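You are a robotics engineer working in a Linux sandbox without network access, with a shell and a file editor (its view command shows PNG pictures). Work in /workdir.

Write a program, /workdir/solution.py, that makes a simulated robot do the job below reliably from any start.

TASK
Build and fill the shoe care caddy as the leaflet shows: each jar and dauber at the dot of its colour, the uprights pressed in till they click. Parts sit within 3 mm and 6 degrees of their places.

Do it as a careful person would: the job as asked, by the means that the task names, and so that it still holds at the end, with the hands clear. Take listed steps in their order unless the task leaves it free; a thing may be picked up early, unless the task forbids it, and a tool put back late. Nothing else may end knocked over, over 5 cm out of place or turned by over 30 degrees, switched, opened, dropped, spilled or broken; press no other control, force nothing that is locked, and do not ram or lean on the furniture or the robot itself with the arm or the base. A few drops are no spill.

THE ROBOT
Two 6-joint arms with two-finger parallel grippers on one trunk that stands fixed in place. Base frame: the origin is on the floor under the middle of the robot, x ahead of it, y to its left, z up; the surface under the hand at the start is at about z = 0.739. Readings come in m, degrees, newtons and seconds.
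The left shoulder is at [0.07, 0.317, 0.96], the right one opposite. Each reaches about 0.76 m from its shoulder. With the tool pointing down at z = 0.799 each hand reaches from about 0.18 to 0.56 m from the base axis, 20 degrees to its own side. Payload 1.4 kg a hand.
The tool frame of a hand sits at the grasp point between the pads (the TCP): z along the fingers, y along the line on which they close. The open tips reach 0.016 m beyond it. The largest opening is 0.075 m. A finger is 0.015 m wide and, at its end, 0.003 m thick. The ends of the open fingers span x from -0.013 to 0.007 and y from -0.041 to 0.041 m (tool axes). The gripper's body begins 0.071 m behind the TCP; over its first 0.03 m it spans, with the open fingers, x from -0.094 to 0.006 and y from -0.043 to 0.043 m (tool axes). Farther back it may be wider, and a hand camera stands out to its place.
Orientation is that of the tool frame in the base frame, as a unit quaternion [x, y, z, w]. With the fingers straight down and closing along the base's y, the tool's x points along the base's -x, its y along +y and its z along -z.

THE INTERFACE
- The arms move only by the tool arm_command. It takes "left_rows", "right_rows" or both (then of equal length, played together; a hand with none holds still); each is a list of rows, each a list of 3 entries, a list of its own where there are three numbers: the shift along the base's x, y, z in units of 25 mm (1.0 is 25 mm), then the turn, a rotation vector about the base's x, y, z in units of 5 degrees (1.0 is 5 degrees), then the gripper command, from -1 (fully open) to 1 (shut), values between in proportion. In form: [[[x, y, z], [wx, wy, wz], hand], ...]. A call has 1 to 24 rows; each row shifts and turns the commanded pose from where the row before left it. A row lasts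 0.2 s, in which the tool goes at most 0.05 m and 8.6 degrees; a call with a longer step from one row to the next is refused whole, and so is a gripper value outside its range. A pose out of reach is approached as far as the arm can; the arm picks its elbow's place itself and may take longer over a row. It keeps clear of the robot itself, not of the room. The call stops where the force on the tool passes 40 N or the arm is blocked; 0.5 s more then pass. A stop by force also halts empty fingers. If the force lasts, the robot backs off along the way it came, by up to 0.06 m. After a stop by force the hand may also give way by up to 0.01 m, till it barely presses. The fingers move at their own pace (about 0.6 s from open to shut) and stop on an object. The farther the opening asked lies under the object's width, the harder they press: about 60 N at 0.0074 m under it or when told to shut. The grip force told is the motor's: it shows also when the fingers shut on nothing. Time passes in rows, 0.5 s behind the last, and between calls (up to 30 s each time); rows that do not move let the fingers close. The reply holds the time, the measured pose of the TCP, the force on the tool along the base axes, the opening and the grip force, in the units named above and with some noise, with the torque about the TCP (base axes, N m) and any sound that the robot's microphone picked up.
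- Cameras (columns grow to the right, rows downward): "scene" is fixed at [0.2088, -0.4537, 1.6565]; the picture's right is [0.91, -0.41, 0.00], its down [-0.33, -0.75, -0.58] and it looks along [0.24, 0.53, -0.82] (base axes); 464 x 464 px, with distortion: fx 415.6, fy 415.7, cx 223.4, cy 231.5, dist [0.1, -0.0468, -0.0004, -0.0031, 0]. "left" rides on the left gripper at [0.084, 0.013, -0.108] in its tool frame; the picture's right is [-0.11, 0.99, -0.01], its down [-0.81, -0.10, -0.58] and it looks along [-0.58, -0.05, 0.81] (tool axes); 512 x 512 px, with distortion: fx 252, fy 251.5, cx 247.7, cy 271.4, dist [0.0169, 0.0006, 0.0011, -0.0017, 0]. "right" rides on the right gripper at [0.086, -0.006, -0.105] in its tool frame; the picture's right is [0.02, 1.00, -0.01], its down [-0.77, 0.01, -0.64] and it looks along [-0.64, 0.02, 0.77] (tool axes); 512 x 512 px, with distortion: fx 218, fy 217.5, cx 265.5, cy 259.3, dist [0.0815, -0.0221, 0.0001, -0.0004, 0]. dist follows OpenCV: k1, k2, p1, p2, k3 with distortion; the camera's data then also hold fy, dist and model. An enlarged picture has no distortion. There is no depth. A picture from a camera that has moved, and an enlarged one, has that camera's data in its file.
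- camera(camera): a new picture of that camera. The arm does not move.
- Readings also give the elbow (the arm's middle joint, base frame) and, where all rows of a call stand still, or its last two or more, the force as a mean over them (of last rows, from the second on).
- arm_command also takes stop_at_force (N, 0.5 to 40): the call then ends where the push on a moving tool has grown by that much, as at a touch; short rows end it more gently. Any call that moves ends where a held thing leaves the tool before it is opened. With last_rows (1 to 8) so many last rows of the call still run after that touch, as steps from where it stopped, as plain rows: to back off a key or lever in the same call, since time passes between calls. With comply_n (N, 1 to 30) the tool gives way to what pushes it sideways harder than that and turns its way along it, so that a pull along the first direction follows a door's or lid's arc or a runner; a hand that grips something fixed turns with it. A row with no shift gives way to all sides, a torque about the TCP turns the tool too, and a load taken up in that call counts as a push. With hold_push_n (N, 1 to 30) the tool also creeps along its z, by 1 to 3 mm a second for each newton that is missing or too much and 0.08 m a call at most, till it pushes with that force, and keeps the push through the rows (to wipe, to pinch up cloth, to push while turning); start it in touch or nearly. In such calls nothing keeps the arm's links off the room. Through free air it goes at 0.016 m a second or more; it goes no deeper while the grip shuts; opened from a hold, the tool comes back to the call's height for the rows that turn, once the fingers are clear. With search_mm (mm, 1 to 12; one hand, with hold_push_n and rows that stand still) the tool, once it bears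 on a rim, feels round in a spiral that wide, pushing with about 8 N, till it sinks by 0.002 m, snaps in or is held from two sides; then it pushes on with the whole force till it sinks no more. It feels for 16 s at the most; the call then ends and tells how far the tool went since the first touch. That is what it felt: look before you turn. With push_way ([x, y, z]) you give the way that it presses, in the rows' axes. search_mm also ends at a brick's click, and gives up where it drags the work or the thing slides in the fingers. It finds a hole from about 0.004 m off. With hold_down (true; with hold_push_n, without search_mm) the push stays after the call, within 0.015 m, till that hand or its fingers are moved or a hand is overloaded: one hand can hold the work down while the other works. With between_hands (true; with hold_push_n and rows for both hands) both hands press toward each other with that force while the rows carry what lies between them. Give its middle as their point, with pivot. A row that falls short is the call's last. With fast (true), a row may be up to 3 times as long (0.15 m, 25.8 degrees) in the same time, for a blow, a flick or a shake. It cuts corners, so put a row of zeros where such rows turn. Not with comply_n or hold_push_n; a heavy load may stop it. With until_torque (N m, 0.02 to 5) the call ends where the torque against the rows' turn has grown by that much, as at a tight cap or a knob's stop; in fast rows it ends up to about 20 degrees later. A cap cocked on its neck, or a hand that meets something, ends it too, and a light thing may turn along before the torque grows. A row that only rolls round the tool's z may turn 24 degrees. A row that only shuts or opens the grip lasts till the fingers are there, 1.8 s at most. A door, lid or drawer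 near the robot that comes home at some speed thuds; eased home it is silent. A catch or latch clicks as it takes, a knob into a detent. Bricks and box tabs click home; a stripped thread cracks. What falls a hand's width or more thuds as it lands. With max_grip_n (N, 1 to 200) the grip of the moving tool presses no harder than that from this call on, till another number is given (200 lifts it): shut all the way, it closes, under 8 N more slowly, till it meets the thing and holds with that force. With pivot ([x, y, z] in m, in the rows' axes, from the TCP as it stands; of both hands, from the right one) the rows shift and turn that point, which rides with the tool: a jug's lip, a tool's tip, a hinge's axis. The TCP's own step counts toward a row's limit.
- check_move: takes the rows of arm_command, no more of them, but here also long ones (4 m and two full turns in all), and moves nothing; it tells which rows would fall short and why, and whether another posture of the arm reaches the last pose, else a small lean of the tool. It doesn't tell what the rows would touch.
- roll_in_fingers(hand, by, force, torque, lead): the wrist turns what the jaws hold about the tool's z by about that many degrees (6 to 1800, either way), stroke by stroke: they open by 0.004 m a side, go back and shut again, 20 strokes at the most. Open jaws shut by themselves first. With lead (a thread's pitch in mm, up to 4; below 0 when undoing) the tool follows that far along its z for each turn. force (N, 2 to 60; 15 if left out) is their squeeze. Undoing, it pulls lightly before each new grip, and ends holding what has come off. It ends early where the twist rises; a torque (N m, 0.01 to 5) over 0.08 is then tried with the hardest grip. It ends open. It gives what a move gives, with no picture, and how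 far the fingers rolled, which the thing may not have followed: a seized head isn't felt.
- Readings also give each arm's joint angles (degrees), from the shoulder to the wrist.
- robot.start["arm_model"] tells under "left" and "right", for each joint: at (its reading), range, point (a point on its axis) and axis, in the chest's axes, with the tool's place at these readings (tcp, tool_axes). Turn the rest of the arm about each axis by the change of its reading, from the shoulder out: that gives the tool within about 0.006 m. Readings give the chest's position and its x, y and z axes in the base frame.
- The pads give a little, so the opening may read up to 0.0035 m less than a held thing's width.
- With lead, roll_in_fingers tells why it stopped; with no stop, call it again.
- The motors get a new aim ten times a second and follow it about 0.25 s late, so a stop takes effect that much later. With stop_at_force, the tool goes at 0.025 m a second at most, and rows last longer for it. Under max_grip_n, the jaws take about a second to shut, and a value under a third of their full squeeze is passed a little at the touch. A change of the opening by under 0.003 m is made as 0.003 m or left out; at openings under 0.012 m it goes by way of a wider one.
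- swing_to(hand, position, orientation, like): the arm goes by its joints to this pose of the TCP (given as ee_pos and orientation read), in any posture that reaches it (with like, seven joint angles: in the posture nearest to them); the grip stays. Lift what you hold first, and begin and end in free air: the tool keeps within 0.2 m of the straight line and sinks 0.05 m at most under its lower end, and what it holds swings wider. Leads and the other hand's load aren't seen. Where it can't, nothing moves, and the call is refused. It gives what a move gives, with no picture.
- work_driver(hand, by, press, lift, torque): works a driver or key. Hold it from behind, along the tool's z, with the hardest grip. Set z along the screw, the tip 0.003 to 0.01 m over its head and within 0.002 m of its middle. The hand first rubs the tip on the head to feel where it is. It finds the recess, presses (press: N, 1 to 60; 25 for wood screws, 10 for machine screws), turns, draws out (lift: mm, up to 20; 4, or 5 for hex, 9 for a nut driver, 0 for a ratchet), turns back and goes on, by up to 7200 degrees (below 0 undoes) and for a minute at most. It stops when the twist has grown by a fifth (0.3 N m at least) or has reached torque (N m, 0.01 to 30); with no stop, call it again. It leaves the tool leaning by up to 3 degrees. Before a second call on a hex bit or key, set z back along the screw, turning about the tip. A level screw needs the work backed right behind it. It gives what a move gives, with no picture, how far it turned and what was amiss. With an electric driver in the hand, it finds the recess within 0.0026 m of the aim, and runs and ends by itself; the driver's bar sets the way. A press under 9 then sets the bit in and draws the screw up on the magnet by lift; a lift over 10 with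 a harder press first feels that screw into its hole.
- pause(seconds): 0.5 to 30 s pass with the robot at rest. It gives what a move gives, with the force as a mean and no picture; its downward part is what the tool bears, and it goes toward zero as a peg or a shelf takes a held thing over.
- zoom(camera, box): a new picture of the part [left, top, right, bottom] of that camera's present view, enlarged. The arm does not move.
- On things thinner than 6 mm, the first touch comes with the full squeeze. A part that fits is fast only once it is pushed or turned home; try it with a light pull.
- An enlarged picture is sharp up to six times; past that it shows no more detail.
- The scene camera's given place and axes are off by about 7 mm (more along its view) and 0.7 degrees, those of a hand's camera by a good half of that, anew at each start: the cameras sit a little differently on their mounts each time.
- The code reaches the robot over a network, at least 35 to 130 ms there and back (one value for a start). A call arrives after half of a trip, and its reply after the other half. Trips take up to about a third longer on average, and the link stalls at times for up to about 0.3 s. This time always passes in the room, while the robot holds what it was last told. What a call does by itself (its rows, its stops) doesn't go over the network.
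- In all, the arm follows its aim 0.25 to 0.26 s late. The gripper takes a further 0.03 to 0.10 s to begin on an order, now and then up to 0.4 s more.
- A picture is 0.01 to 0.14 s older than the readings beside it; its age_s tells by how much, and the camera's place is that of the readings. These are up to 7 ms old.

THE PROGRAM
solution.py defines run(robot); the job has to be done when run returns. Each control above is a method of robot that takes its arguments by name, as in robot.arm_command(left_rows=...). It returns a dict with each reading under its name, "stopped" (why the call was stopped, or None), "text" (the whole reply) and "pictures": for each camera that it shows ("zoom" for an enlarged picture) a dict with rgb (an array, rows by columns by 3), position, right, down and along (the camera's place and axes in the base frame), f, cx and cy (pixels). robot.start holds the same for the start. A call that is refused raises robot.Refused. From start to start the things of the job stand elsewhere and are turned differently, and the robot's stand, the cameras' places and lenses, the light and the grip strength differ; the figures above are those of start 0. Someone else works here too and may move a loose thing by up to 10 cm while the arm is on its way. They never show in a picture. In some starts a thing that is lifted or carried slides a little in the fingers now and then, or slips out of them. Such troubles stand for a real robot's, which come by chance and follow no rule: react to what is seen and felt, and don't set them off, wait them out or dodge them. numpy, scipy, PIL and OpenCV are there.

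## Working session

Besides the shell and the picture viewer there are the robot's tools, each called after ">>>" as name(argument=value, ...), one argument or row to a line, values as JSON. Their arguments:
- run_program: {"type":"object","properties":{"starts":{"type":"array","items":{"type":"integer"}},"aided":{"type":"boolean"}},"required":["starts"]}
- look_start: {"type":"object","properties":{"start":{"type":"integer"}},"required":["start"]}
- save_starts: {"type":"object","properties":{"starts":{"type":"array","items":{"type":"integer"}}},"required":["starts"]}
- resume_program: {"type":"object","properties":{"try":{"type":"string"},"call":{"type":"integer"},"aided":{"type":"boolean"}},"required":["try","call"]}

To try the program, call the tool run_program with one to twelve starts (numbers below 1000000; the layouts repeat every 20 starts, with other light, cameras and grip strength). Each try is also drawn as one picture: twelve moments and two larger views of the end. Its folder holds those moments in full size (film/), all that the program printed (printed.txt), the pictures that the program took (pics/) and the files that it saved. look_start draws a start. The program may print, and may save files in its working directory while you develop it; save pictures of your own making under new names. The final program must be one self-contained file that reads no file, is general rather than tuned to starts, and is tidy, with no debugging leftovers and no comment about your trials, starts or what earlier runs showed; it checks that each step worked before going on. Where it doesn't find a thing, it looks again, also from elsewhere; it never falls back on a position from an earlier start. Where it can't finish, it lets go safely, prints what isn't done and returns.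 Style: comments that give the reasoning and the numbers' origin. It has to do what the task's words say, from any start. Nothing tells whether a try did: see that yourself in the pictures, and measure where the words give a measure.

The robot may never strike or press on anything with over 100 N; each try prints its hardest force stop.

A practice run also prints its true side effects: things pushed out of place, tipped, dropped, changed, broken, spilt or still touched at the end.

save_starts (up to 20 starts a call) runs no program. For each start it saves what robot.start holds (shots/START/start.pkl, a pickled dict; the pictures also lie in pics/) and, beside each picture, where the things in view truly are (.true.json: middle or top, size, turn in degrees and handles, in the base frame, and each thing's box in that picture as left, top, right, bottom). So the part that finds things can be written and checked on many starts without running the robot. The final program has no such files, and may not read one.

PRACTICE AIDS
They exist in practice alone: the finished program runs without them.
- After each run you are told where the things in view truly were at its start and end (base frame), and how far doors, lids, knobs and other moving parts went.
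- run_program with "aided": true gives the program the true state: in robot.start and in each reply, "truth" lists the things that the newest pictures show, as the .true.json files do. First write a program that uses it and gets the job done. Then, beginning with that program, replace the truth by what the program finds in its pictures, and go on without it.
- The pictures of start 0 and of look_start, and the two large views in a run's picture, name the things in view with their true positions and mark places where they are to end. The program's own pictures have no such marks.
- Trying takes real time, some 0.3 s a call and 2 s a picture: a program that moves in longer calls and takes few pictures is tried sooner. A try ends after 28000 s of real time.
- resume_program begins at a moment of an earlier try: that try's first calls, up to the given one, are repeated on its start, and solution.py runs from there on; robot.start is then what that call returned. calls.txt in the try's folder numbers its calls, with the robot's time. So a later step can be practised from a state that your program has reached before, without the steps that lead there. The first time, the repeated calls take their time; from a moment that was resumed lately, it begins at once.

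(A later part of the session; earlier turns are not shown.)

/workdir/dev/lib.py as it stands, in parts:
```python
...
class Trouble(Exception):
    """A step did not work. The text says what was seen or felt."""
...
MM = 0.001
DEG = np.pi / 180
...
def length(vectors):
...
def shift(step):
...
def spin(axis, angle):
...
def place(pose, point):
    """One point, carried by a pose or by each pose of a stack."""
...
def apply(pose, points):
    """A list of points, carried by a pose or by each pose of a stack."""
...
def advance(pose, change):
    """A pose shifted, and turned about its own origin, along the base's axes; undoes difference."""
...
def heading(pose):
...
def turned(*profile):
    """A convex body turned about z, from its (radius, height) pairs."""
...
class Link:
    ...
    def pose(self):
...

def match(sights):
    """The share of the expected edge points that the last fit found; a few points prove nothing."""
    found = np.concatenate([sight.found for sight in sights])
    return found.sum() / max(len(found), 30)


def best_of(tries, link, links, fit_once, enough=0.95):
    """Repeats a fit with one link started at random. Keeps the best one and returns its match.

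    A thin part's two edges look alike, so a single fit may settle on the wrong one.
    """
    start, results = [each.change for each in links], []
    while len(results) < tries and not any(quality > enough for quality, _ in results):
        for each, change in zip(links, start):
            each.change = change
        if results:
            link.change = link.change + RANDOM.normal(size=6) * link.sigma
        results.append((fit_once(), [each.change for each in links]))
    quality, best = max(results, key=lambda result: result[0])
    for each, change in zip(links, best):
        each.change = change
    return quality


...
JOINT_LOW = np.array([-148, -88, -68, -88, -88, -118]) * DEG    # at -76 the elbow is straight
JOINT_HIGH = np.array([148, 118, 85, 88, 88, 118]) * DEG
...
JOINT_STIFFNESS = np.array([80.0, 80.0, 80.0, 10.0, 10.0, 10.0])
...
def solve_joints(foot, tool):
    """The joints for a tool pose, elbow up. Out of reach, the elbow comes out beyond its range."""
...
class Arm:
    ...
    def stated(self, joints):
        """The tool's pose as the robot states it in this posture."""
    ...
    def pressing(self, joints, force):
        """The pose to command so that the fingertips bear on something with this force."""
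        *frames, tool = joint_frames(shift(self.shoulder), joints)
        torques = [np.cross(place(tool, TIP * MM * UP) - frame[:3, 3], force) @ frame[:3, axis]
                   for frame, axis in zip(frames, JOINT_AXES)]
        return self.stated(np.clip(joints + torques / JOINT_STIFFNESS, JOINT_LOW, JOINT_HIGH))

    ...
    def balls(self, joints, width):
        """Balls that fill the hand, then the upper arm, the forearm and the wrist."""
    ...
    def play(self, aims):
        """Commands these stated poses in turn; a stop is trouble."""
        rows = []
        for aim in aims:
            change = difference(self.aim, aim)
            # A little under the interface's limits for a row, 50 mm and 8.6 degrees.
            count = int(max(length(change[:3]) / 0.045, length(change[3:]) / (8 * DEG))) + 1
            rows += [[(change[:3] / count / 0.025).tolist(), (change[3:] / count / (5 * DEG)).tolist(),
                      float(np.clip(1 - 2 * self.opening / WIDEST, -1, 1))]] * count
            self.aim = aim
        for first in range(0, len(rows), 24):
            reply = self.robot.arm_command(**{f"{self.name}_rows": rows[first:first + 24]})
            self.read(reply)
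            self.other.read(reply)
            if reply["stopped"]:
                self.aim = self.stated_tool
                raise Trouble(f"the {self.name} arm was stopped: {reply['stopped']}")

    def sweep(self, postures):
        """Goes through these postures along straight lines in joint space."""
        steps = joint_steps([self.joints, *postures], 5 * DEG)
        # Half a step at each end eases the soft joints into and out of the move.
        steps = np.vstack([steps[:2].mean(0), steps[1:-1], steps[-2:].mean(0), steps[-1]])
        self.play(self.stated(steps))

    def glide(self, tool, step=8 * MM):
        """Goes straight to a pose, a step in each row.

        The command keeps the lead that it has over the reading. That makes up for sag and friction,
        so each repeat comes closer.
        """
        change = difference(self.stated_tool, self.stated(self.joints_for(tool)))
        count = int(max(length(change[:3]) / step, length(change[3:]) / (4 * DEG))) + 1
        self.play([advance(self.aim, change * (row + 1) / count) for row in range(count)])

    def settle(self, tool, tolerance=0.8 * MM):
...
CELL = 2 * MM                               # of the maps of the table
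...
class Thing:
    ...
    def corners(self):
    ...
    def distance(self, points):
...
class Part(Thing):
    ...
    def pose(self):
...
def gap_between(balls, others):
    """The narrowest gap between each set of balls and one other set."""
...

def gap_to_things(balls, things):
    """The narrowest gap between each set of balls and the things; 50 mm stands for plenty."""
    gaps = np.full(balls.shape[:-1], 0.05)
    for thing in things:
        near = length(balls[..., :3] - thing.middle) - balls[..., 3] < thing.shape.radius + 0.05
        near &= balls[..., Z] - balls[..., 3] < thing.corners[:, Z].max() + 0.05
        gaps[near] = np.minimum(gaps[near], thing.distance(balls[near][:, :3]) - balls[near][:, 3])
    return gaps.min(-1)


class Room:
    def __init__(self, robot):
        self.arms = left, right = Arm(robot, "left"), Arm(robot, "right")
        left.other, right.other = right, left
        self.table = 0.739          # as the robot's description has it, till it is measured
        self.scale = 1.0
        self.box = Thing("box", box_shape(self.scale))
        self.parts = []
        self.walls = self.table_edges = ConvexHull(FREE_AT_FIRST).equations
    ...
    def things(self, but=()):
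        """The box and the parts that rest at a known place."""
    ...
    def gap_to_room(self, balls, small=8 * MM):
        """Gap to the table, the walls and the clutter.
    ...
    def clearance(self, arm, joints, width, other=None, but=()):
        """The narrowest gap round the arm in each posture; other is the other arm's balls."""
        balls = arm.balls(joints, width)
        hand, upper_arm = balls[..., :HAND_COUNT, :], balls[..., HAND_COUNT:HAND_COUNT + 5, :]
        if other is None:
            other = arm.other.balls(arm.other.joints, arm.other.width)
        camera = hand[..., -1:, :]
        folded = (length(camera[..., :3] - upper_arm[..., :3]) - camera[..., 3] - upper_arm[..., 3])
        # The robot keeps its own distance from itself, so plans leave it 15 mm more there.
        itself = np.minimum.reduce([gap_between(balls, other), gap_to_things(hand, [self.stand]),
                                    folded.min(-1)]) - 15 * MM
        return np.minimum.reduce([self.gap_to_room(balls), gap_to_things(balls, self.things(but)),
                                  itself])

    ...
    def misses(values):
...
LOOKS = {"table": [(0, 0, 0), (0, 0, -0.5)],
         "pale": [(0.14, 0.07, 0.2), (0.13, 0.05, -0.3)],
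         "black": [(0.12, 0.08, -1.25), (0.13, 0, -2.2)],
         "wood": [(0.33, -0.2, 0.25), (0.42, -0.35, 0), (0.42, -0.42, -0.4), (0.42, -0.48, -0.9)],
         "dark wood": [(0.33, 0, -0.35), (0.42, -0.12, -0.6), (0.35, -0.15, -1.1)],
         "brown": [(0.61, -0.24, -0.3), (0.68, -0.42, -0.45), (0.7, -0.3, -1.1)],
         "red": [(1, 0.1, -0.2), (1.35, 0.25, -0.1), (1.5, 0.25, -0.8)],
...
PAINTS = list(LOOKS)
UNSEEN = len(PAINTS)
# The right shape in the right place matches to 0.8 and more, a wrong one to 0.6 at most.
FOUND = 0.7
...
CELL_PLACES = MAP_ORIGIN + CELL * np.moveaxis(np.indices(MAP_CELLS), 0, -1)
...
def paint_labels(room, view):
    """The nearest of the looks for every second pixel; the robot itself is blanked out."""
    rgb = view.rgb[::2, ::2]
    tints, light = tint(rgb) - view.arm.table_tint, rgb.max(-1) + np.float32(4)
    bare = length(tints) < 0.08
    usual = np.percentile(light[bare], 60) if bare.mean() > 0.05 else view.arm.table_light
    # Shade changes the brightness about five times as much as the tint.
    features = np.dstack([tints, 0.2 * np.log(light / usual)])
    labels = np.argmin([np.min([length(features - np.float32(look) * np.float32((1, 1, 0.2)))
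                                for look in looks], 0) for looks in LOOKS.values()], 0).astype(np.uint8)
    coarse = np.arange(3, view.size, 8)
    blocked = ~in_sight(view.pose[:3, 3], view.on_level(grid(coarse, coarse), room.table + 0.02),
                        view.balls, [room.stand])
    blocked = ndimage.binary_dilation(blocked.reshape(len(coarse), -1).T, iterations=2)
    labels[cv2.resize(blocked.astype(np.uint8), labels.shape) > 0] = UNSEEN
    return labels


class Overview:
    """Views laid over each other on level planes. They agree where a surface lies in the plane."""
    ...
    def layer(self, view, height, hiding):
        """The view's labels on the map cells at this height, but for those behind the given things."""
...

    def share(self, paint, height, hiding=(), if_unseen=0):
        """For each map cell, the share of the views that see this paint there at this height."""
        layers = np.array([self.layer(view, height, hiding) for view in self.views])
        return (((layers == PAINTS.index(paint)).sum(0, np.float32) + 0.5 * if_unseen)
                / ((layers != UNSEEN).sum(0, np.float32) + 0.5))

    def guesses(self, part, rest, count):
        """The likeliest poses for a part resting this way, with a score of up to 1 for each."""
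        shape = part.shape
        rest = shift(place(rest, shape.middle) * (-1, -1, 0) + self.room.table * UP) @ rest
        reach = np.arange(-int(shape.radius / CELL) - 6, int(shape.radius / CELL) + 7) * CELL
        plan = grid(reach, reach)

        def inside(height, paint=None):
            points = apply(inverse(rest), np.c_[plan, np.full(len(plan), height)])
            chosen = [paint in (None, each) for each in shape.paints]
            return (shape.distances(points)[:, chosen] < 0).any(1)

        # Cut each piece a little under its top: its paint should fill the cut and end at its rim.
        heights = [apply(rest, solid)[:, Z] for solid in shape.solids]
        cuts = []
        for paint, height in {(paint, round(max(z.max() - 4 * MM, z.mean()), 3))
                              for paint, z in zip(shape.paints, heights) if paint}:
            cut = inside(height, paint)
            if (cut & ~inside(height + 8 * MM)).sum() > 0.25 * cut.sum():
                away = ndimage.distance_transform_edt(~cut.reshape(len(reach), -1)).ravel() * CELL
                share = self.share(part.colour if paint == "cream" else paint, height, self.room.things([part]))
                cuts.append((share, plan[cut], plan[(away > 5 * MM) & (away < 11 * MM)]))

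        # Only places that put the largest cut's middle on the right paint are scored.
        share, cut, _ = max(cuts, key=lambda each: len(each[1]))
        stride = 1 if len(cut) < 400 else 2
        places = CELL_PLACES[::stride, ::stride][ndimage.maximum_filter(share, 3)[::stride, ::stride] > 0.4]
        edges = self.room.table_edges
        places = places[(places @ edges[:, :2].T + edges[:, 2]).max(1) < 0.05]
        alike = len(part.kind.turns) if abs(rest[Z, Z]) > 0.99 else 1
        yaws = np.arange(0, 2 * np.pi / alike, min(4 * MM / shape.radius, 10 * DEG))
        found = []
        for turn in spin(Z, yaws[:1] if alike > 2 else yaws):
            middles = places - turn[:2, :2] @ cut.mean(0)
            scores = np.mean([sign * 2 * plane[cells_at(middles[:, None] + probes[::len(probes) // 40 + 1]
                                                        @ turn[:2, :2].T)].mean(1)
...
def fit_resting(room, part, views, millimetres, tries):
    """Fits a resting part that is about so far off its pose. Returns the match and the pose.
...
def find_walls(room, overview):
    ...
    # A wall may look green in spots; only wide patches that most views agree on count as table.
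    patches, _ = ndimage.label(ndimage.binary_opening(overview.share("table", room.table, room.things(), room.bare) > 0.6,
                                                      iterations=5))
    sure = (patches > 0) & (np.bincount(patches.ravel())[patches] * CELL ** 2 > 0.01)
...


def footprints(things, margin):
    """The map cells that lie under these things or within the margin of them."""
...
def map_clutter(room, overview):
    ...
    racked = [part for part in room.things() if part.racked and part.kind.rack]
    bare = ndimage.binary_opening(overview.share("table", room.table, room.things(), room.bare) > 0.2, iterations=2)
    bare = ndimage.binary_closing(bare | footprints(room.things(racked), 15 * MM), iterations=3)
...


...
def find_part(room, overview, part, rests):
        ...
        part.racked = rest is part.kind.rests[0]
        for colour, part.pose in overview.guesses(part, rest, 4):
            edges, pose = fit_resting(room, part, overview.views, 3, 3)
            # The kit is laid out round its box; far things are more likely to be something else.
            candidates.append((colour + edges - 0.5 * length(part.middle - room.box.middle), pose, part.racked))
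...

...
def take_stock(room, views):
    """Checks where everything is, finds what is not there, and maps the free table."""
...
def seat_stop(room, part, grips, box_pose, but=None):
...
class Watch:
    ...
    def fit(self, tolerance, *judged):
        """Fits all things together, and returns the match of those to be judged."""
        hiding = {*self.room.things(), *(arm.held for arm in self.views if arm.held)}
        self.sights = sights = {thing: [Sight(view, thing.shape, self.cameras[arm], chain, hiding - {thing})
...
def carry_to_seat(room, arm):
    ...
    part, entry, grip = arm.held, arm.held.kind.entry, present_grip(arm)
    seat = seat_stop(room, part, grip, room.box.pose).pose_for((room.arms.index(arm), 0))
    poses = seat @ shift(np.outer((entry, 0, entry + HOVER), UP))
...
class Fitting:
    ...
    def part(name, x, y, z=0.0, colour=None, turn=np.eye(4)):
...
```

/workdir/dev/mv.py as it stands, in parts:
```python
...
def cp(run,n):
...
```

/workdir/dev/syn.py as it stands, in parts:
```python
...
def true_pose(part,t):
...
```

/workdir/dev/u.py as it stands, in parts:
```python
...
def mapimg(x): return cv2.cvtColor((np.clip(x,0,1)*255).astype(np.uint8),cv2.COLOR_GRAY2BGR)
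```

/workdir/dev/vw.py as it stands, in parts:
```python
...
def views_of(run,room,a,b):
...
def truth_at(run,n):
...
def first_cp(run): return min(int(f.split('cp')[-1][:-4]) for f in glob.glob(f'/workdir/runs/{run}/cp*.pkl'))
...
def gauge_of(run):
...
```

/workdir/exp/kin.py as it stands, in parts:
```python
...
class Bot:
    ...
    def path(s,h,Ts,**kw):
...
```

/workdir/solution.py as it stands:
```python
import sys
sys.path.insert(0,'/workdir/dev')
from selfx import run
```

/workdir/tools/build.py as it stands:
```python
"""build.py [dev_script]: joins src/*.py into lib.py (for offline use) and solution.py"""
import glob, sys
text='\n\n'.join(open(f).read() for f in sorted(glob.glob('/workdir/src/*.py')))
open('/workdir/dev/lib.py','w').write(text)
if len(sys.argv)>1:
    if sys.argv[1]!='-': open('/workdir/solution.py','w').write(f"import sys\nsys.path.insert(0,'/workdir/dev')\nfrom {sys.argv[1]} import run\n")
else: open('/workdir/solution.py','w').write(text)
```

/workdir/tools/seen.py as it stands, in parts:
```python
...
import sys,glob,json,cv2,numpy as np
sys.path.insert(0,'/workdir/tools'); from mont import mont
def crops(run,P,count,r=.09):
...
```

```bash
cd /workdir && ls runs/021_start4 | grep '^r0' | paste -sd' ' && tools/P 021_start4 0.6 3 r400 r525 r605 && cd dev && python - <<'E'
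from vw import *
run='021_start4'; G=gauge_of(run)
for n in (392,520,601,700):
    room=cp(run,n); p=room.parts[0]
    if p.pose is not None: print(n,p.middle*1000,heading(p.pose)/DEG,p.pose[2,2],p.racked,[place(G,t['centre'])*1000 for t in truth_at(run,n) if t['name']=='long divider'])
E
```

```text
r0275.jpg r0295.jpg r0298.jpg r0317.jpg r0349.jpg r0353.jpg r0357.jpg r0399.jpg r0456.jpg r0461.jpg r0576.jpg r0581.jpg r0611.jpg r0671.jpg r0678.jpg r0684.jpg r0689.jpg r0760.jpg r0766.jpg r0772.jpg r0777.jpg r0798.jpg r0870.jpg
392 [ 196.38 -278.96  748.56] 84.69363065510402 0.9993545418667045 True [array([ 468.14, -318.24,  754.16])]
520 [ 194.12 -280.61  748.66] 84.63017419882364 0.9990850428266683 True [array([ 468.14, -318.24,  754.16])]
601 [ 190.11 -281.58  746.93] 85.15269724790035 0.9995108032189599 True [array([ 468.14, -318.24,  754.16])]
700 [374.41  32.82 755.79] 4.160004987047954 0.9999077647041908 True [array([ 468.14, -318.24,  754.16])]
```

View /workdir/tmp/a.png

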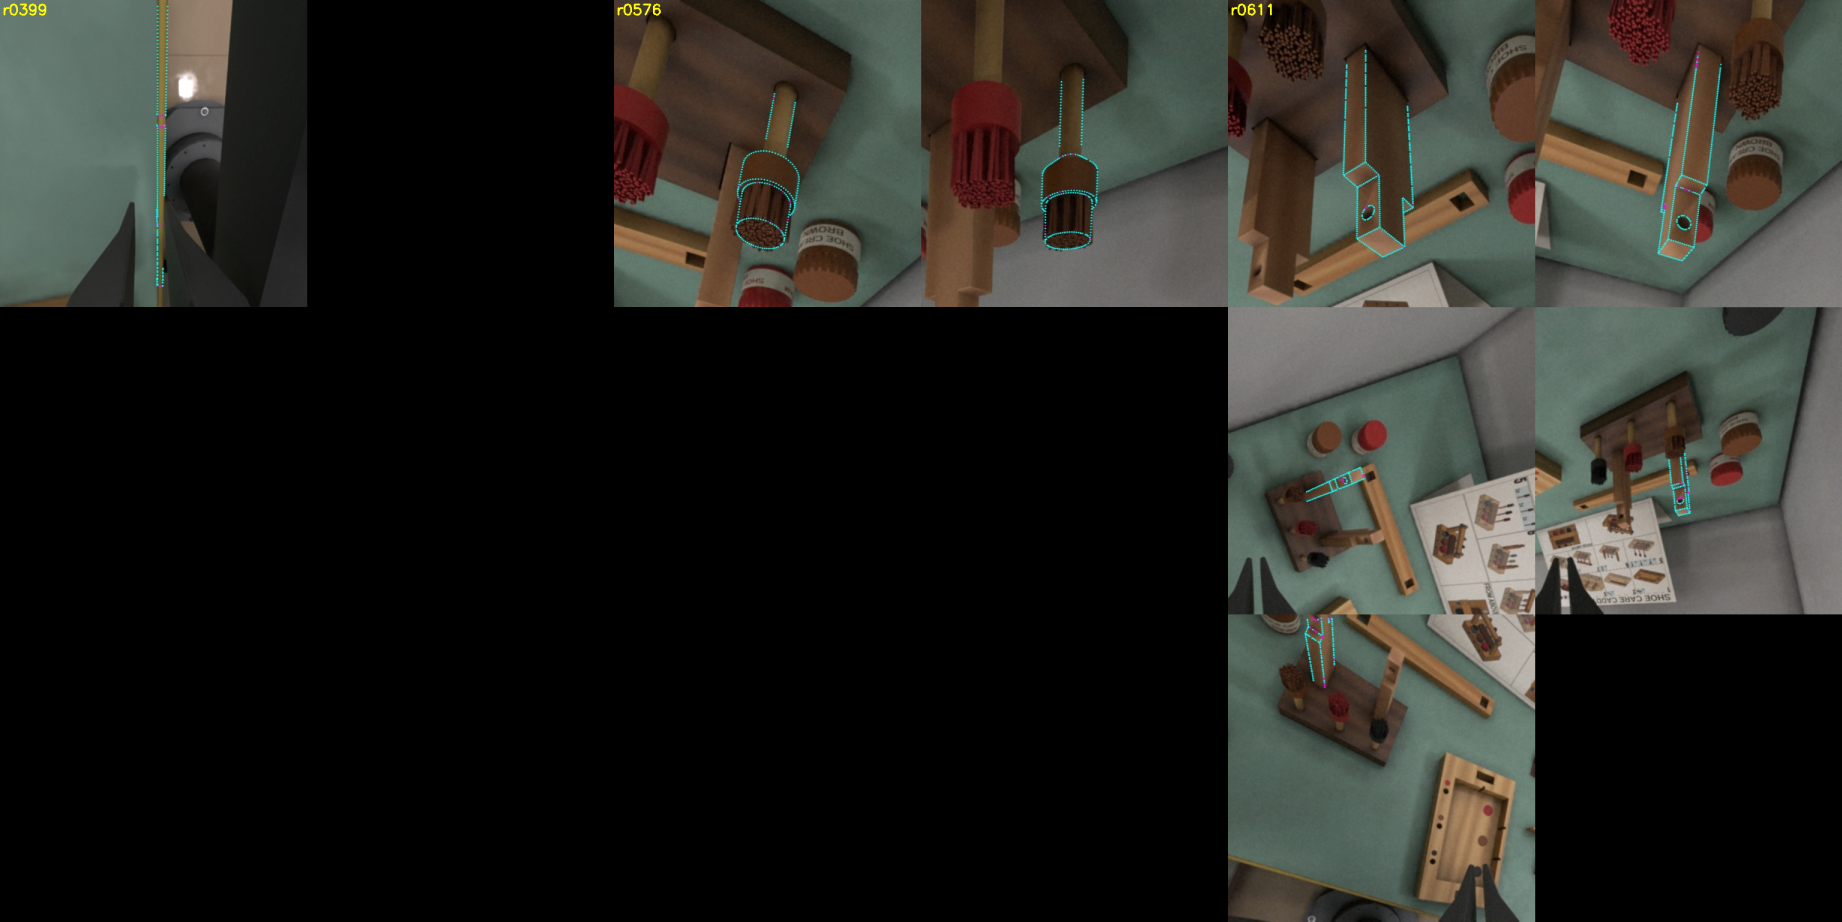

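```bash
cd /workdir && python - <<'E'
import sys; sys.path.insert(0,'/workdir/tools'); from ed import *
cut('30','def match(sights):','def best_of','''def match(sights):
    """The share of the expected edge points that the last fit found; a few points prove nothing.

    Any straight strip has a plank's long edges, so the edges of a rarer direction count for more.
    """
    found = np.concatenate([sight.found for sight in sights])
    ways = np.concatenate([np.abs(sight.steps).argmax(1) for sight in sights])
    weights = (np.bincount(ways)[ways] + 20.0) ** -0.8
    return found @ weights / (weights.sum() + 1e-9) * min(len(found) / 30, 1)


''')
sub('60','''         "wood": [(0.33, -0.2, 0.25), (0.42, -0.35, 0), (0.42, -0.42, -0.4), (0.42, -0.48, -0.9)],''',
'''         "wood": [(0.35, -0.2, 0.25), (0.46, -0.33, 0), (0.47, -0.42, -0.4), (0.48, -0.53, -1)],''')
sub('60','''"brown": [(0.61, -0.24, -0.3), (0.68, -0.42, -0.45), (0.7, -0.3, -1.1)],''','''"brown": [(0.58, -0.24, -0.1), (0.66, -0.42, -0.4), (0.65, -0.25, -0.9)],''')
sub('60','''UNSEEN = len(PAINTS)
''','''UNSEEN = 0
''')
sub('60','''    """The nearest of the looks for every second pixel; the robot itself is blanked out."""''','''    """For every second pixel, a bit for each paint that it may have; the robot is blanked out."""''')
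cut('60','    labels = np.argmin([np.min([length(features','    coarse =','''    misses = np.array([np.min([length(features - np.float32(look) * np.float32((1, 1, 0.2)))
                               for look in looks], 0) for looks in LOOKS.values()])
    # Woods differ among themselves as much as from the brown cream, so a near second counts too.
    slack = np.reshape([0.12 * (paint in ("wood", "brown")) for paint in PAINTS], (-1, 1, 1))
    labels = np.packbits(misses <= misses.min(0) + slack, axis=0, bitorder="little")[0]
''')
sub('60','''(((layers == PAINTS.index(paint)).sum(0, np.float32)''','''(((layers >> PAINTS.index(paint) & 1).sum(0, np.float32)''')
E
python tools/build.py - && cat > dev/t15.py <<'E'
"""offline test of the search on recorded wide views; a truth oracle stands for the close look"""
from vw import *
from syn import true_pose
def test(run):
    room=cp(run,first_cp(run)); calls=[l.split() for l in open('/workdir/runs/'+run+'/calls.txt')]
    V=[v for v in views_of(run,room,0,first_cp(run)) if v.wide][:56]; G=gauge_of(run); T=truth_at(run,V[-1].call)
    room.box.pose=G@true_pose(room.box,[t for t in T if t['name']=='caddy box'][0]); room.bare[:]=False; room.racks[:]=0
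    for p in room.parts: p.pose=None
    out=[]; fr=lib.fit_resting; gs=Overview.guesses; log=[]
    def err(part,pose): return min([length(place(pose,part.shape.middle)-place(G,t['centre'])) for t in T if t['name'].endswith(part.kind.name) and (part.colour or '') in t['name']],default=9)
    def fr2(room,part,*a):
        e,p=fr(room,part,*a); log.append((e,err(part,p)<.012)); return e,p
    def gs2(s,part,*a):
        g=gs(s,part,*a); C.extend(x for x,_ in g); return g
    def lc(room,part,*a):
        ok=err(part,part.pose)<.012; out.append((part.name[:2]+part.kind.name[:2])*(len(log)>0)+('' if ok else 'X'))
        if log and part is not room.box:
            z=list(zip(C,log[-len(C):])); f=lambda good:'%d+%d'%max([(100*c,100*e) for c,(e,o) in z if o==good],key=sum,default=(0,0))
            out[-1]+=f(True)+'/'+f(False)
        log.clear(); C.clear(); return ok
    C=[]; lib.fit_resting=fr2; lib.look_closely=lc; Overview.guesses=gs2
    t=time.time(); take_stock(room,V); print(run,*out,'%.0fs'%(time.time()-t)); lib.fit_resting=fr; Overview.guesses=gs
    return room,V
if __name__=='__main__':
    for d in sorted(x for a in sys.argv[1:] for x in glob.glob('/workdir/runs/'+a+'*')): test(d[14:])
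E
cd dev && python t15.py 021
```

```text
021_start1 upup51+82/38+34 upup53+83/38+34 baba66+92/62+49 brbr62+89/48+44 blja56+80/50+19 brja68+83/41+41 reja70+85/52+70 blda67+71/45+15 brda64+75/36+32 reda69+70/28+37 loloX65+51/70+54  shsh71+92/77+78 shshX62+87/77+83  pepe69+90/43+55 pepe69+87/37+47 48s
021_start2 upup52+82/28+46 upup42+87/48+43 baba60+90/53+52 brbr65+90/55+48 blja68+84/40+40 brja67+86/43+39 reja67+89/31+32 blda57+67/50+24 brda56+69/30+40 reda63+77/23+44 lolo59+62/67+36 shshX0+0/79+90 X X shshX0+0/79+90 X X pepe72+90/37+49 pepe73+88/37+51 shshX0+0/79+88 X X shshX0+0/79+90 X X 81s
021_start3 upup52+86/45+39 upup38+88/47+39 baba57+91/52+56 brbr76+89/63+50 blja75+82/44+39 brja79+83/47+42 reja74+84/49+51 blda71+74/46+27 brda62+74/19+51 reda72+72/0+0 lolo68+60/69+74 shshX0+0/81+78 X X shshX0+0/81+75 X X pepe67+89/40+70 pepe65+86/40+66 shshX0+0/81+74 X X shshX0+0/81+79 X X 76s
021_start4 upup44+85/30+15 upup48+45/29+35 baba67+76/70+60 brbrX0+0/45+51 X X blja65+85/34+41 brja65+80/42+34 reja61+83/48+45 blda65+68/41+16 brda49+72/43+28 reda60+74/24+37 loloX0+0/64+65 X X shsh77+90/68+62 shsh72+91/68+61 pepe69+88/43+47 pepe69+88/43+45 brbrX0+0/45+51 X X loloX0+0/64+66 X X 107s
```

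```bash
cd /workdir/dev && cat > t16.py <<'E'
from t15 import *
run=sys.argv[1]; room=cp(run,first_cp(run)); V=[v for v in views_of(run,room,0,first_cp(run)) if v.wide][:56]; G=gauge_of(run); T=truth_at(run,V[-1].call)
room.box.pose=G@true_pose(room.box,[t for t in T if t['name']=='caddy box'][0]); ov=Overview(room,V)
for p in room.parts[:4]: p.pose=None
for i in map(int,sys.argv[2:]):
    p=room.parts[i]; print(p.name,[(place(G,t['centre'])*1000).round() for t in T if t['name'].endswith(p.kind.name)])
    for c,p.pose in ov.guesses(p,p.kind.rests[0],4):
        e,pose=fit_resting(room,p,V,3,3); print('  %.2f %.2f'%(c,e),(p.middle*1000).round(),(place(pose,p.shape.middle)*1000).round(),round(heading(pose)/DEG))
    p.pose=None
s=ov.share('wood',room.table+.03,[room.box]); cv2.imwrite('/workdir/tmp/a.png',mapimg(s)[100:420,130:680])
E
python t16.py 021_start2 0 1; python t16.py 021_start4 0 3
```

```text
long divider [array([ 381., -277.,  753.])]
  0.66 0.45 [356. -76. 753.] [352. -81. 753.] 141
  0.61 0.09 [294.   8. 753.] [290.  12. 754.] 51
  0.60 0.37 [374. -90. 753.] [369. -94. 752.] 141
  0.60 0.39 [ 376. -270.  753.] [ 376. -271.  752.] 52
short divider [array([ 322., -220.,  753.]), array([ 352., -249.,  753.])]
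  0.66 0.90 [ 320. -220.  753.] [ 320. -221.  753.] -43
  0.60 0.45 [698. 146. 753.] [701. 146. 753.] 150
  0.60 0.63 [300. -34. 753.] [295. -34. 752.] 51
  0.59 0.32 [ 446. -110.  753.] [ 445. -112.  754.] 141
long divider [array([ 468., -318.,  754.])]
  0.64 0.64 [ 148. -848.  754.] [ 145. -847.  753.] 85
  0.59 0.65 [ 150. -822.  754.] [ 147. -821.  754.] 85
  0.58 0.49 [534. -42. 754.] [537. -38. 755.] 87
  0.58 0.40 [376.  18. 754.] [379.  19. 754.] 89
brush [array([ 522., -481.,  758.])]
  0.46 0.32 [ 510. -458.  758.] [ 518. -455.  758.] 0
  0.45 0.51 [ 526. -494.  758.] [ 524. -495.  758.] 176
  0.40 0.30 [ 178. -234.  758.] [ 178. -237.  758.] 89
  0.39 0.28 [ 174. -266.  758.] [ 172. -265.  758.] 85
```

View /workdir/tmp/a.png

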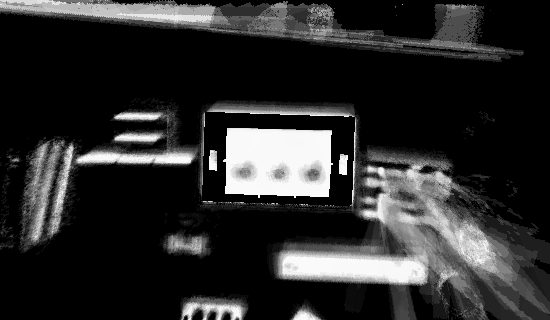

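```bash
cd /workdir && python - <<'E'
import sys; sys.path.insert(0,'/workdir/tools'); from ed import *
cut('60','    def share(self, paint, height','    def guesses','''    def share(self, paint, heights, hiding, if_unseen):
        """For each map cell, the share of the views that see this paint there at all these heights."""
        layers = np.array([[self.layer(view, height, hiding) for height in heights] for view in self.views])
        return (((layers >> PAINTS.index(paint) & 1).all(1).sum(0, np.float32) + 0.5 * if_unseen)
                / ((layers != UNSEEN).all(1).sum(0, np.float32) + 0.5))

''')
cut('60','        # Cut each piece a little under its top','        # Only places that','''        # Cut each piece a little under its top: its paint should fill the cut and end at its rim.
        # On that plane its sides smear towards the camera, and on a lower one away from it, so what
        # both planes have in common is the cut alone.
        floor = self.room.table + part.kind.rack * part.racked
        spans = [np.maximum(apply(rest, solid)[:, Z], floor) for solid in shape.solids]
        hiding, cuts = self.room.things([part]), []
        for paint, top, bottom in {(paint, round(z.max(), 3), round(z.min(), 3))
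                                   for paint, z in zip(shape.paints, spans) if paint}:
            high = max(top - 4 * MM, (top + bottom) / 2)
            cut = inside(high, paint)
            if (cut & ~inside(high + 8 * MM)).sum() > 0.25 * cut.sum():
                away = ndimage.distance_transform_edt(~cut.reshape(len(reach), -1)).ravel() * CELL
                share = self.share(part.colour if paint == "cream" else paint,
                                   (high, max(bottom + top - high, high - 20 * MM)), hiding, 0.35)
                cuts.append((share, plan[cut], plan[(away > 4 * MM) & (away < 10 * MM)]))

''')
sub('60','''        places = CELL_PLACES[::stride, ::stride][ndimage.maximum_filter(share, 3)[::stride, ::stride] > 0.4]
''','''        likely = (ndimage.maximum_filter(share, 3) > 0.4) & ~footprints(hiding, 0)
        places = CELL_PLACES[::stride, ::stride][likely[::stride, ::stride]]
''')
sub('60','''overview.share("table", room.table, room.things(), room.bare) > 0.6''','''overview.share("table", [room.table], room.things(), room.bare) > 0.6''')
sub('60','''overview.share("table", room.table, room.things(), room.bare) > 0.2''','''overview.share("table", [room.table], room.things(), room.bare) > 0.2''')
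sub('dev/t16.py',"room.table+.03,[room.box]","[room.table+.03,room.table+.02],[room.box],.35")
sub('dev/t15.py',"for p in room.parts: p.pose=None","for p in room.parts: p.pose=None; p.racked=True")
E
python tools/build.py - && cd dev && (python t15.py 021_start1 021_start2 > ../tmp/o1 & python t15.py 021_start3 021_start4 > ../tmp/o2; wait; cat ../tmp/o1 ../tmp/o2)
```

```text
021_start1 upup48+47/34+37 upup52+41/25+35 baba66+92/64+48 brbr71+89/53+44 blja58+71/38+20 brja55+74/49+28 reja80+85/33+65 blda54+71/33+19 brda59+74/22+33 reda71+70/0+0 lolo60+91/62+71 shsh80+90/62+53 shsh71+86/52+63 pepe70+90/43+58 pepe70+87/29+54 42s
021_start2 upup49+83/34+4 upup37+87/37+40 baba84+90/72+51 brbr62+90/46+49 blja77+84/36+47 brja80+86/27+40 reja79+90/32+43 blda51+70/36+20 brda54+70/0+0 reda64+79/16+31 lolo61+90/42+59 shsh74+89/53+69 shsh66+88/53+70 pepe78+89/31+43 pepe78+89/31+49 45s
021_start3 upup50+86/23+45 upup39+86/23+25 baba69+91/61+57 brbr74+89/57+50 blja78+82/30+45 brja85+83/49+38 reja80+83/33+39 blda60+74/33+24 brda62+73/19+48 reda66+70/0+0 lolo66+84/62+74 shsh80+89/74+79 shsh76+90/74+78 pepe70+88/44+51 pepe68+86/42+49 47s
021_start4 upup45+85/28+15 upup47+43/28+16 baba58+91/55+62 brbr53+86/43+41 blja76+85/28+44 brja70+79/35+42 reja81+83/32+40 blda53+68/34+15 brda52+71/36+32 reda64+71/0+0 lolo61+88/52+68 shsh78+89/61+62 shsh74+91/61+68 pepe71+88/43+48 pepe71+88/43+42 63s
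```

```bash
cd /workdir/dev && sed -i 's/for p in room.parts\[:4\]: p.pose=None/for p in room.parts: p.pose=None; p.racked=True/; s/(place(G,t\[.centre.\])\*1000).round() for/((place(G,t["centre"])*1000).round(),t["yaw"]) for/; s/round(heading(pose)\/DEG))/round(heading(p.pose)\/DEG),round(heading(pose)\/DEG))/; s/\[room.table+.03,room.table+.02\]/[room.table+.115*room.scale,room.table+.095*room.scale]/' t16.py && python t16.py 021_start4 10 && python t16.py 021_start1 10
```

```text
upright [(array([570., 270., 819.]), 86.0), (array([562., 174., 819.]), 86.0)]
  0.47 0.42 [572. 274. 819.] [571. 275. 819.] 47 47
  0.46 0.85 [562. 178. 819.] [562. 177. 819.] 72 85
  0.29 0.15 [ 178. -302.  819.] [ 176. -302.  819.] 171 174
  0.28 0.16 [ 178. -282.  819.] [ 178. -283.  820.] 174 -178
upright [(array([512., 456., 818.]), 108.0), (array([538., 371., 818.]), -73.0)]
  0.48 0.48 [516. 460. 818.] [514. 462. 818.] 78 80
  0.46 0.42 [546. 376. 818.] [544. 378. 818.] 48 65
  0.34 0.37 [504. 444. 818.] [507. 443. 819.] 30 28
  0.32 0.41 [534. 360. 818.] [536. 363. 820.] 39 60
```

View /workdir/tmp/a.png

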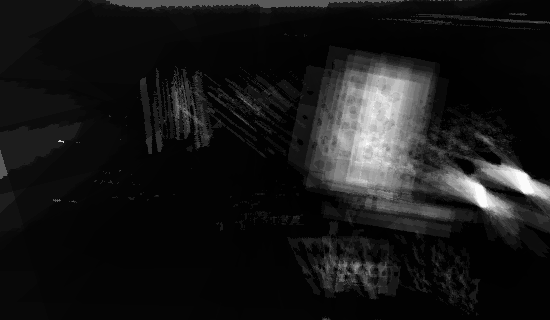

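```bash
cd /workdir && python - <<'E'
import sys; sys.path.insert(0,'/workdir/tools'); from ed import *
cut('60','''        for colour, part.pose in overview.guesses(part, rest, 4):''','''            # The kit is laid out round its box''','''        # A standing upright covers so little ground that its colour does not tell how it is turned.
        turns = spin(Z, np.arange(6 if part.kind.name == "upright" and rest[Z, Z] > 0.9 else 1) * 30 * DEG)
        for colour, guess in overview.guesses(part, rest, 4):
            fits = []
            for part.pose in guess @ turns:
                fits.append(fit_resting(room, part, overview.views, 3, 1 + 2 // len(turns)))
            edges, pose = max(fits, key=lambda each: each[0])
''')
# arm: out of reach
cut('40','''            if reply["stopped"]:''','''    def sweep(''','''            # Either way the robot drops the rows that are left, and counts anew from where it is.
            if reply["stopped"] or "out of reach" in reply["text"]:
                self.aim = self.stated_tool
                raise Trouble(f"the {self.name} arm was stopped: {reply['stopped'] or 'out of reach'}")

''')
sub('40','''        self.play([advance(self.aim, change * (row + 1) / count) for row in range(count)])
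''','''        self.play([advance(self.aim, change * (row + 1) / count) for row in range(count)])
''')
sub('40','''        """Commands these stated poses in turn; a stop is trouble."""
        rows = []
        for aim in aims:
''','''        """Commands these stated poses in turn, as far as the joints go; a stop is trouble."""
        rows = []
        for aim in self.stated(np.clip(solve_joints(shift(self.shoulder), np.array(aims)),
                                       JOINT_LOW, JOINT_HIGH)):
''')
sub('40','''        return self.stated(np.clip(joints + torques / JOINT_STIFFNESS, JOINT_LOW, JOINT_HIGH))''','''        return self.stated(joints + torques / JOINT_STIFFNESS)''')
cut('50','''        # The robot keeps its own distance from itself''','''        return np.minimum.reduce([self.gap_to_room(balls)''','''        # The robot refuses to come within 16 mm of its other arm and within 32 mm of its stand.
        itself = np.minimum.reduce([gap_between(balls, other) - 22 * MM, folded.min(-1) - 15 * MM,
                                    gap_to_things(hand, [self.stand], 0.09) - 35 * MM])
''')
cut('50','def gap_to_things','class Room','''def gap_to_things(balls, things, plenty=0.05):
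    """The narrowest gap between each set of balls and the things, if it is less than plenty."""
    gaps = np.full(balls.shape[:-1], plenty)
    for thing in things:
        near = length(balls[..., :3] - thing.middle) - balls[..., 3] < thing.shape.radius + plenty
        near &= balls[..., Z] - balls[..., 3] < thing.corners[:, Z].max() + plenty
        gaps[near] = np.minimum(gaps[near], thing.distance(balls[near][:, :3]) - balls[near][:, 3])
    return gaps.min(-1)


''')
sub('75','seat_stop(room, part, grip, room.box.pose).pose_for','seat_stop(room, part, grip, room.box.pose, []).pose_for')
sub('75','hiding = {*self.room.things(), *(arm','hiding = {self.room.stand, *self.room.things(), *(arm')
E
python tools/build.py - && cd dev && (python t15.py 021_start1 > ../tmp/o1 & python t15.py 021_start4 > ../tmp/o2; wait; cut -c1-80 ../tmp/o1 ../tmp/o2); cd ..; N=1500 tools/L 021_start3; cat dev/selfx.py | head -40; tail -30 runs/023_start0/printed.txt | cut -c1-150
```

```text
021_start1 upup48+58/34+28 upup0+0/45+25 baba67+92/65+48 brbr71+89/53+43 blja67+
021_start4 upup0+0/45+16 upup0+0/47+10 baba58+90/54+62 brbr53+85/43+40 blja76+85
021_start3 ...............{BOX 340 7.325261259216228 [4.6 4.9 5.5.5.1]} |192di R1.0 |267di R1.2 |334di R1.1 |405br R3.8 (LAST LOOK 0.09 [-0.7 -2.9 -0.2 -0.1 0.0.2]) {brush is not where it was.} (br26) .|446br R4.0 (SEATED 0.81 [ 4.7 -2.1.7 0.6 0.1 0.5] True) {brush does not sit in its place.} .|665br Linf {Trouble: there is no way to bring the brush to its place.} |706br Linf {Trouble: there is no way to bring the brush to its place.} |753br Linf {Trouble: there is no way to bring the brush to its place.} .|803br Linf {Trouble: there is no way to bring the brush to its place.} ..|861br Linf {Trouble: there is no way to bring the brush to its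 place.} |909br Linf {Trouble: there is no way to bring the brush to its place.} {Not done: brush, black jar, brown jar, red jar, black dauber, br}
lo0.7 br5.1 sh0.8 sh0.8
from lib import *
import re
def run(robot):
    def go(rows):
        r=robot.arm_command(right_rows=[[s,[0,0,0],-1] for s in rows]); print(r['right_ee_pos'],r['stopped'],[l[:230] for l in r['text'].split('\n') if not re.match('left_|right_|chest|time|right joints',l)],[k for k in r if 'short' in k])
    go([[0,0,0]]); go([[-1,0,-1]]*5+[[1,0,1]]*5); go([[-1,0,-1]]*5); go([[1,0,1]]*5)
[0.3157, -0.3482, 0.9632] None [] []
[0.2004, -0.3474, 0.8472] None ["right hand out of reach, approached as far as the arm can: row 5 (row 5: the arm would meet the robot's body; short b
[0.2001, -0.3473, 0.8473] None ["right hand out of reach, approached as far as the arm can: row 1 (row 1: the arm would meet the robot's body; short b
[0.3242, -0.3497, 0.9695] None [] []
```

```bash
cd /workdir && tools/L 021_start3 446 664 | cut -c1-70 | awk 'NR<45 || NR>88' | paste - - | cut -c1-150; N=1500 tools/L 021_start2
```

```text
CHECKPOINT 446 brush cpu 98	PLAN 4.0 right False
LAST LOOK 0.96 [-0.7 0.4 1.5 0. 0.3 0. ]	GRASP 43.5 43.8
 462 off -1.7 -1.2 45.0 rot 1.1 -0.3 -0.2 push 0 0 0 m 75 77 88 84	 469 off 1.5 0.6 33.3 rot -0.1 -0.3 0.1 push 0 0 0 m 79 75 89 85
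 472 off 0.7 1.4 29.3 rot 0.2 -0.0 0.2 push -1 -1 -0 m 74 78 88 86	 475 off 1.2 -0.4 23.7 rot -0.2 -0.2 0.1 push -2 -1 -1 m 78 79 89 85
 478 off 0.3 0.4 19.1 rot 0.2 0.3 -0.2 push -1 -1 -0 m 77 80 90 83	 481 off -0.2 -1.3 14.8 rot -0.4 0.2 -0.1 push -1 0 -1 m 80 81 91 83
 484 off -0.6 -1.4 11.6 rot -0.2 -0.2 -0.0 push -1 1 -3 m 81 83 90 84	 487 off -1.7 1.0 3.9 rot 0.2 0.2 -0.2 push 1 0 -0 m 84 81 91 81
 490 off -1.5 0.4 1.8 rot 0.3 -0.1 -0.1 push 0 -1 -3 m 82 82 90 83	 493 off -1.4 0.2 1.7 rot 0.2 -0.0 -0.2 push 1 -1 -7 m 83 83 90 83
 501 off -1.0 0.8 3.8 rot -0.0 0.2 -0.2 push 0 0 0 m 85 84 91 85	 508 off 1.5 0.3 1.8 rot -0.1 -0.0 0.3 push -3 1 -8 m 81 82 91 80
 515 off 0.3 1.3 1.9 rot -0.1 0.0 -0.0 push -3 2 -8 m 84 81 90 82	 522 off 0.7 0.5 1.7 rot 0.1 -0.0 -0.0 push -4 3 -8 m 83 85 90 84
 525 off 0.7 0.2 1.9 rot -0.3 -0.0 -0.3 push -4 3 -11 m 81 84 91 82	 528 off 1.5 -0.5 2.1 rot -0.6 0.2 -0.3 push -5 3 -11 m 82 83 91 81
 531 off 1.7 -0.1 2.1 rot -0.3 0.1 0.1 push -6 3 -15 m 82 84 91 80	 534 off 2.1 -0.8 1.8 rot 0.1 0.1 0.3 push -7 3 -15 m 84 83 91 81
 537 off 2.0 -0.9 1.7 rot 0.1 0.0 0.4 push -9 5 -18 m 84 83 91 81	 545 off 0.0 -0.1 10.1 rot 0.2 -0.1 0.2 push 0 0 0 m 82 84 90 81
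 548 off -0.0 -1.6 6.0 rot 0.1 -0.3 0.1 push -1 1 -1 m 82 82 91 82	 551 off 0.8 -1.8 2.0 rot -0.0 -0.0 -0.1 push -3 2 -2 m 84 83 91 80
 554 off 0.8 -1.9 2.0 rot -0.2 0.1 -0.2 push -4 4 -5 m 83 84 91 81	 557 off 1.6 -2.3 2.4 rot -0.8 -0.1 -0.3 push -4 4 -7 m 84 82 92 81
 560 off 1.1 -2.1 1.9 rot -0.5 0.0 -0.1 push -5 7 -10 m 82 83 91 81	 563 off 2.8 -2.5 1.8 rot -0.4 -0.0 -0.1 push -7 7 -10 m 82 84 92 80
 566 off 2.8 -2.6 1.7 rot -0.4 0.0 -0.2 push -9 9 -13 m 81 82 91 81	 574 off 3.0 -1.2 8.9 rot -0.3 -0.3 0.3 push 0 0 0 m 81 82 90 81
 580 off -0.8 0.1 1.7 rot 0.2 0.2 -0.3 push -1 2 -5 m 85 82 91 80	 586 off -0.9 -0.8 2.0 rot -0.0 0.1 -0.0 push -1 3 -5 m 81 82 91 82
 593 off -1.2 0.1 1.9 rot 0.1 0.1 0.0 push 1 4 -6 m 85 82 91 84	 596 off -1.5 -0.0 1.7 rot 0.2 -0.0 0.0 push 2 4 -10 m 81 81 90 81
 601 off -0.8 -1.2 5.9 rot -0.0 -0.1 -0.2 push 0 0 0 m 81 83 90 83	 608 off 0.3 0.4 1.8 rot 0.1 0.1 -0.1 push -4 3 -7 m 83 82 91 83
 611 off 0.9 -0.5 1.8 rot -0.1 -0.1 -0.0 push -5 3 -11 m 82 83 90 84	 614 off 1.5 -1.3 2.0 rot -0.4 -0.2 -0.2 push -5 4 -11 m 75 84 91 84
 617 off 1.6 -1.3 2.0 rot -0.5 -0.2 -0.1 push -6 5 -15 m 75 82 91 83	 620 off 4.5 -2.4 2.2 rot -0.7 0.1 0.4 push -8 6 -15 m 82 82 92 84
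SEATED 0.81 [ 4.7 -2. 1.7 0.6 0.1 0.5] True	Trouble: the brush does not sit in its place.
021_start2 ..........(lodi48) (lodi36) (lodi62) ....(lodi50) (lodi64) (lodi35) {BOX 669 16.428609663614992 [7.7 7.7 7.8 7.8 7.8]} .|242di {long divider is not to be seen.} .|274di R0.9 |346di R0.9 |419di R0.9 |496br Linf .|521br R3.3 (SEATED 0.81 [ 1.3 0.9 1.9 1.-0.1 0.1] True) {brush does not sit in its place.} |640br Linf {Trouble: there is no way to bring the brush to its place.} |672br L5.0 {brush hangs up 3 mm short of its seat.} |933br L2.8 (SEATED 0.81 [-0.7 -0.3 1.6 1.1 -0.1 -0.3] True) |1042ja L1.4 |1102ja L9.2via {Trouble: there is no clear way for the left arm.} |1130ja L9.2via .|1156ja L2.2 |1212ja L2.8 |1323da L0.9 (SEATED 0.8 [ 0.3 0.4 2.1 0.6 -0.1 0.] True) |1382da L0.9 |1458da L1.0 |1531up L1.2 (SEATED 0.9 [-1.-1.9 1.3 -0.7 0.4 0.3] True) |1625up L1.1 (SEATED 0.92 [-0.1 -0.4 1.9 -0.2 0.2 0.2] True) |1745ba R6.2 .|1764ba R2.4 |1823pe R2.6 |1888pe R2.5 {The caddy is built and filled.}
lo0.5 br1.0 ba0.7 sh0.5 up0.3 pe1.3 sh0.9 up0.5 pe2.1 ja1.7 da0.8 ja1.4 da0.3 ja1.0 da1.3
```

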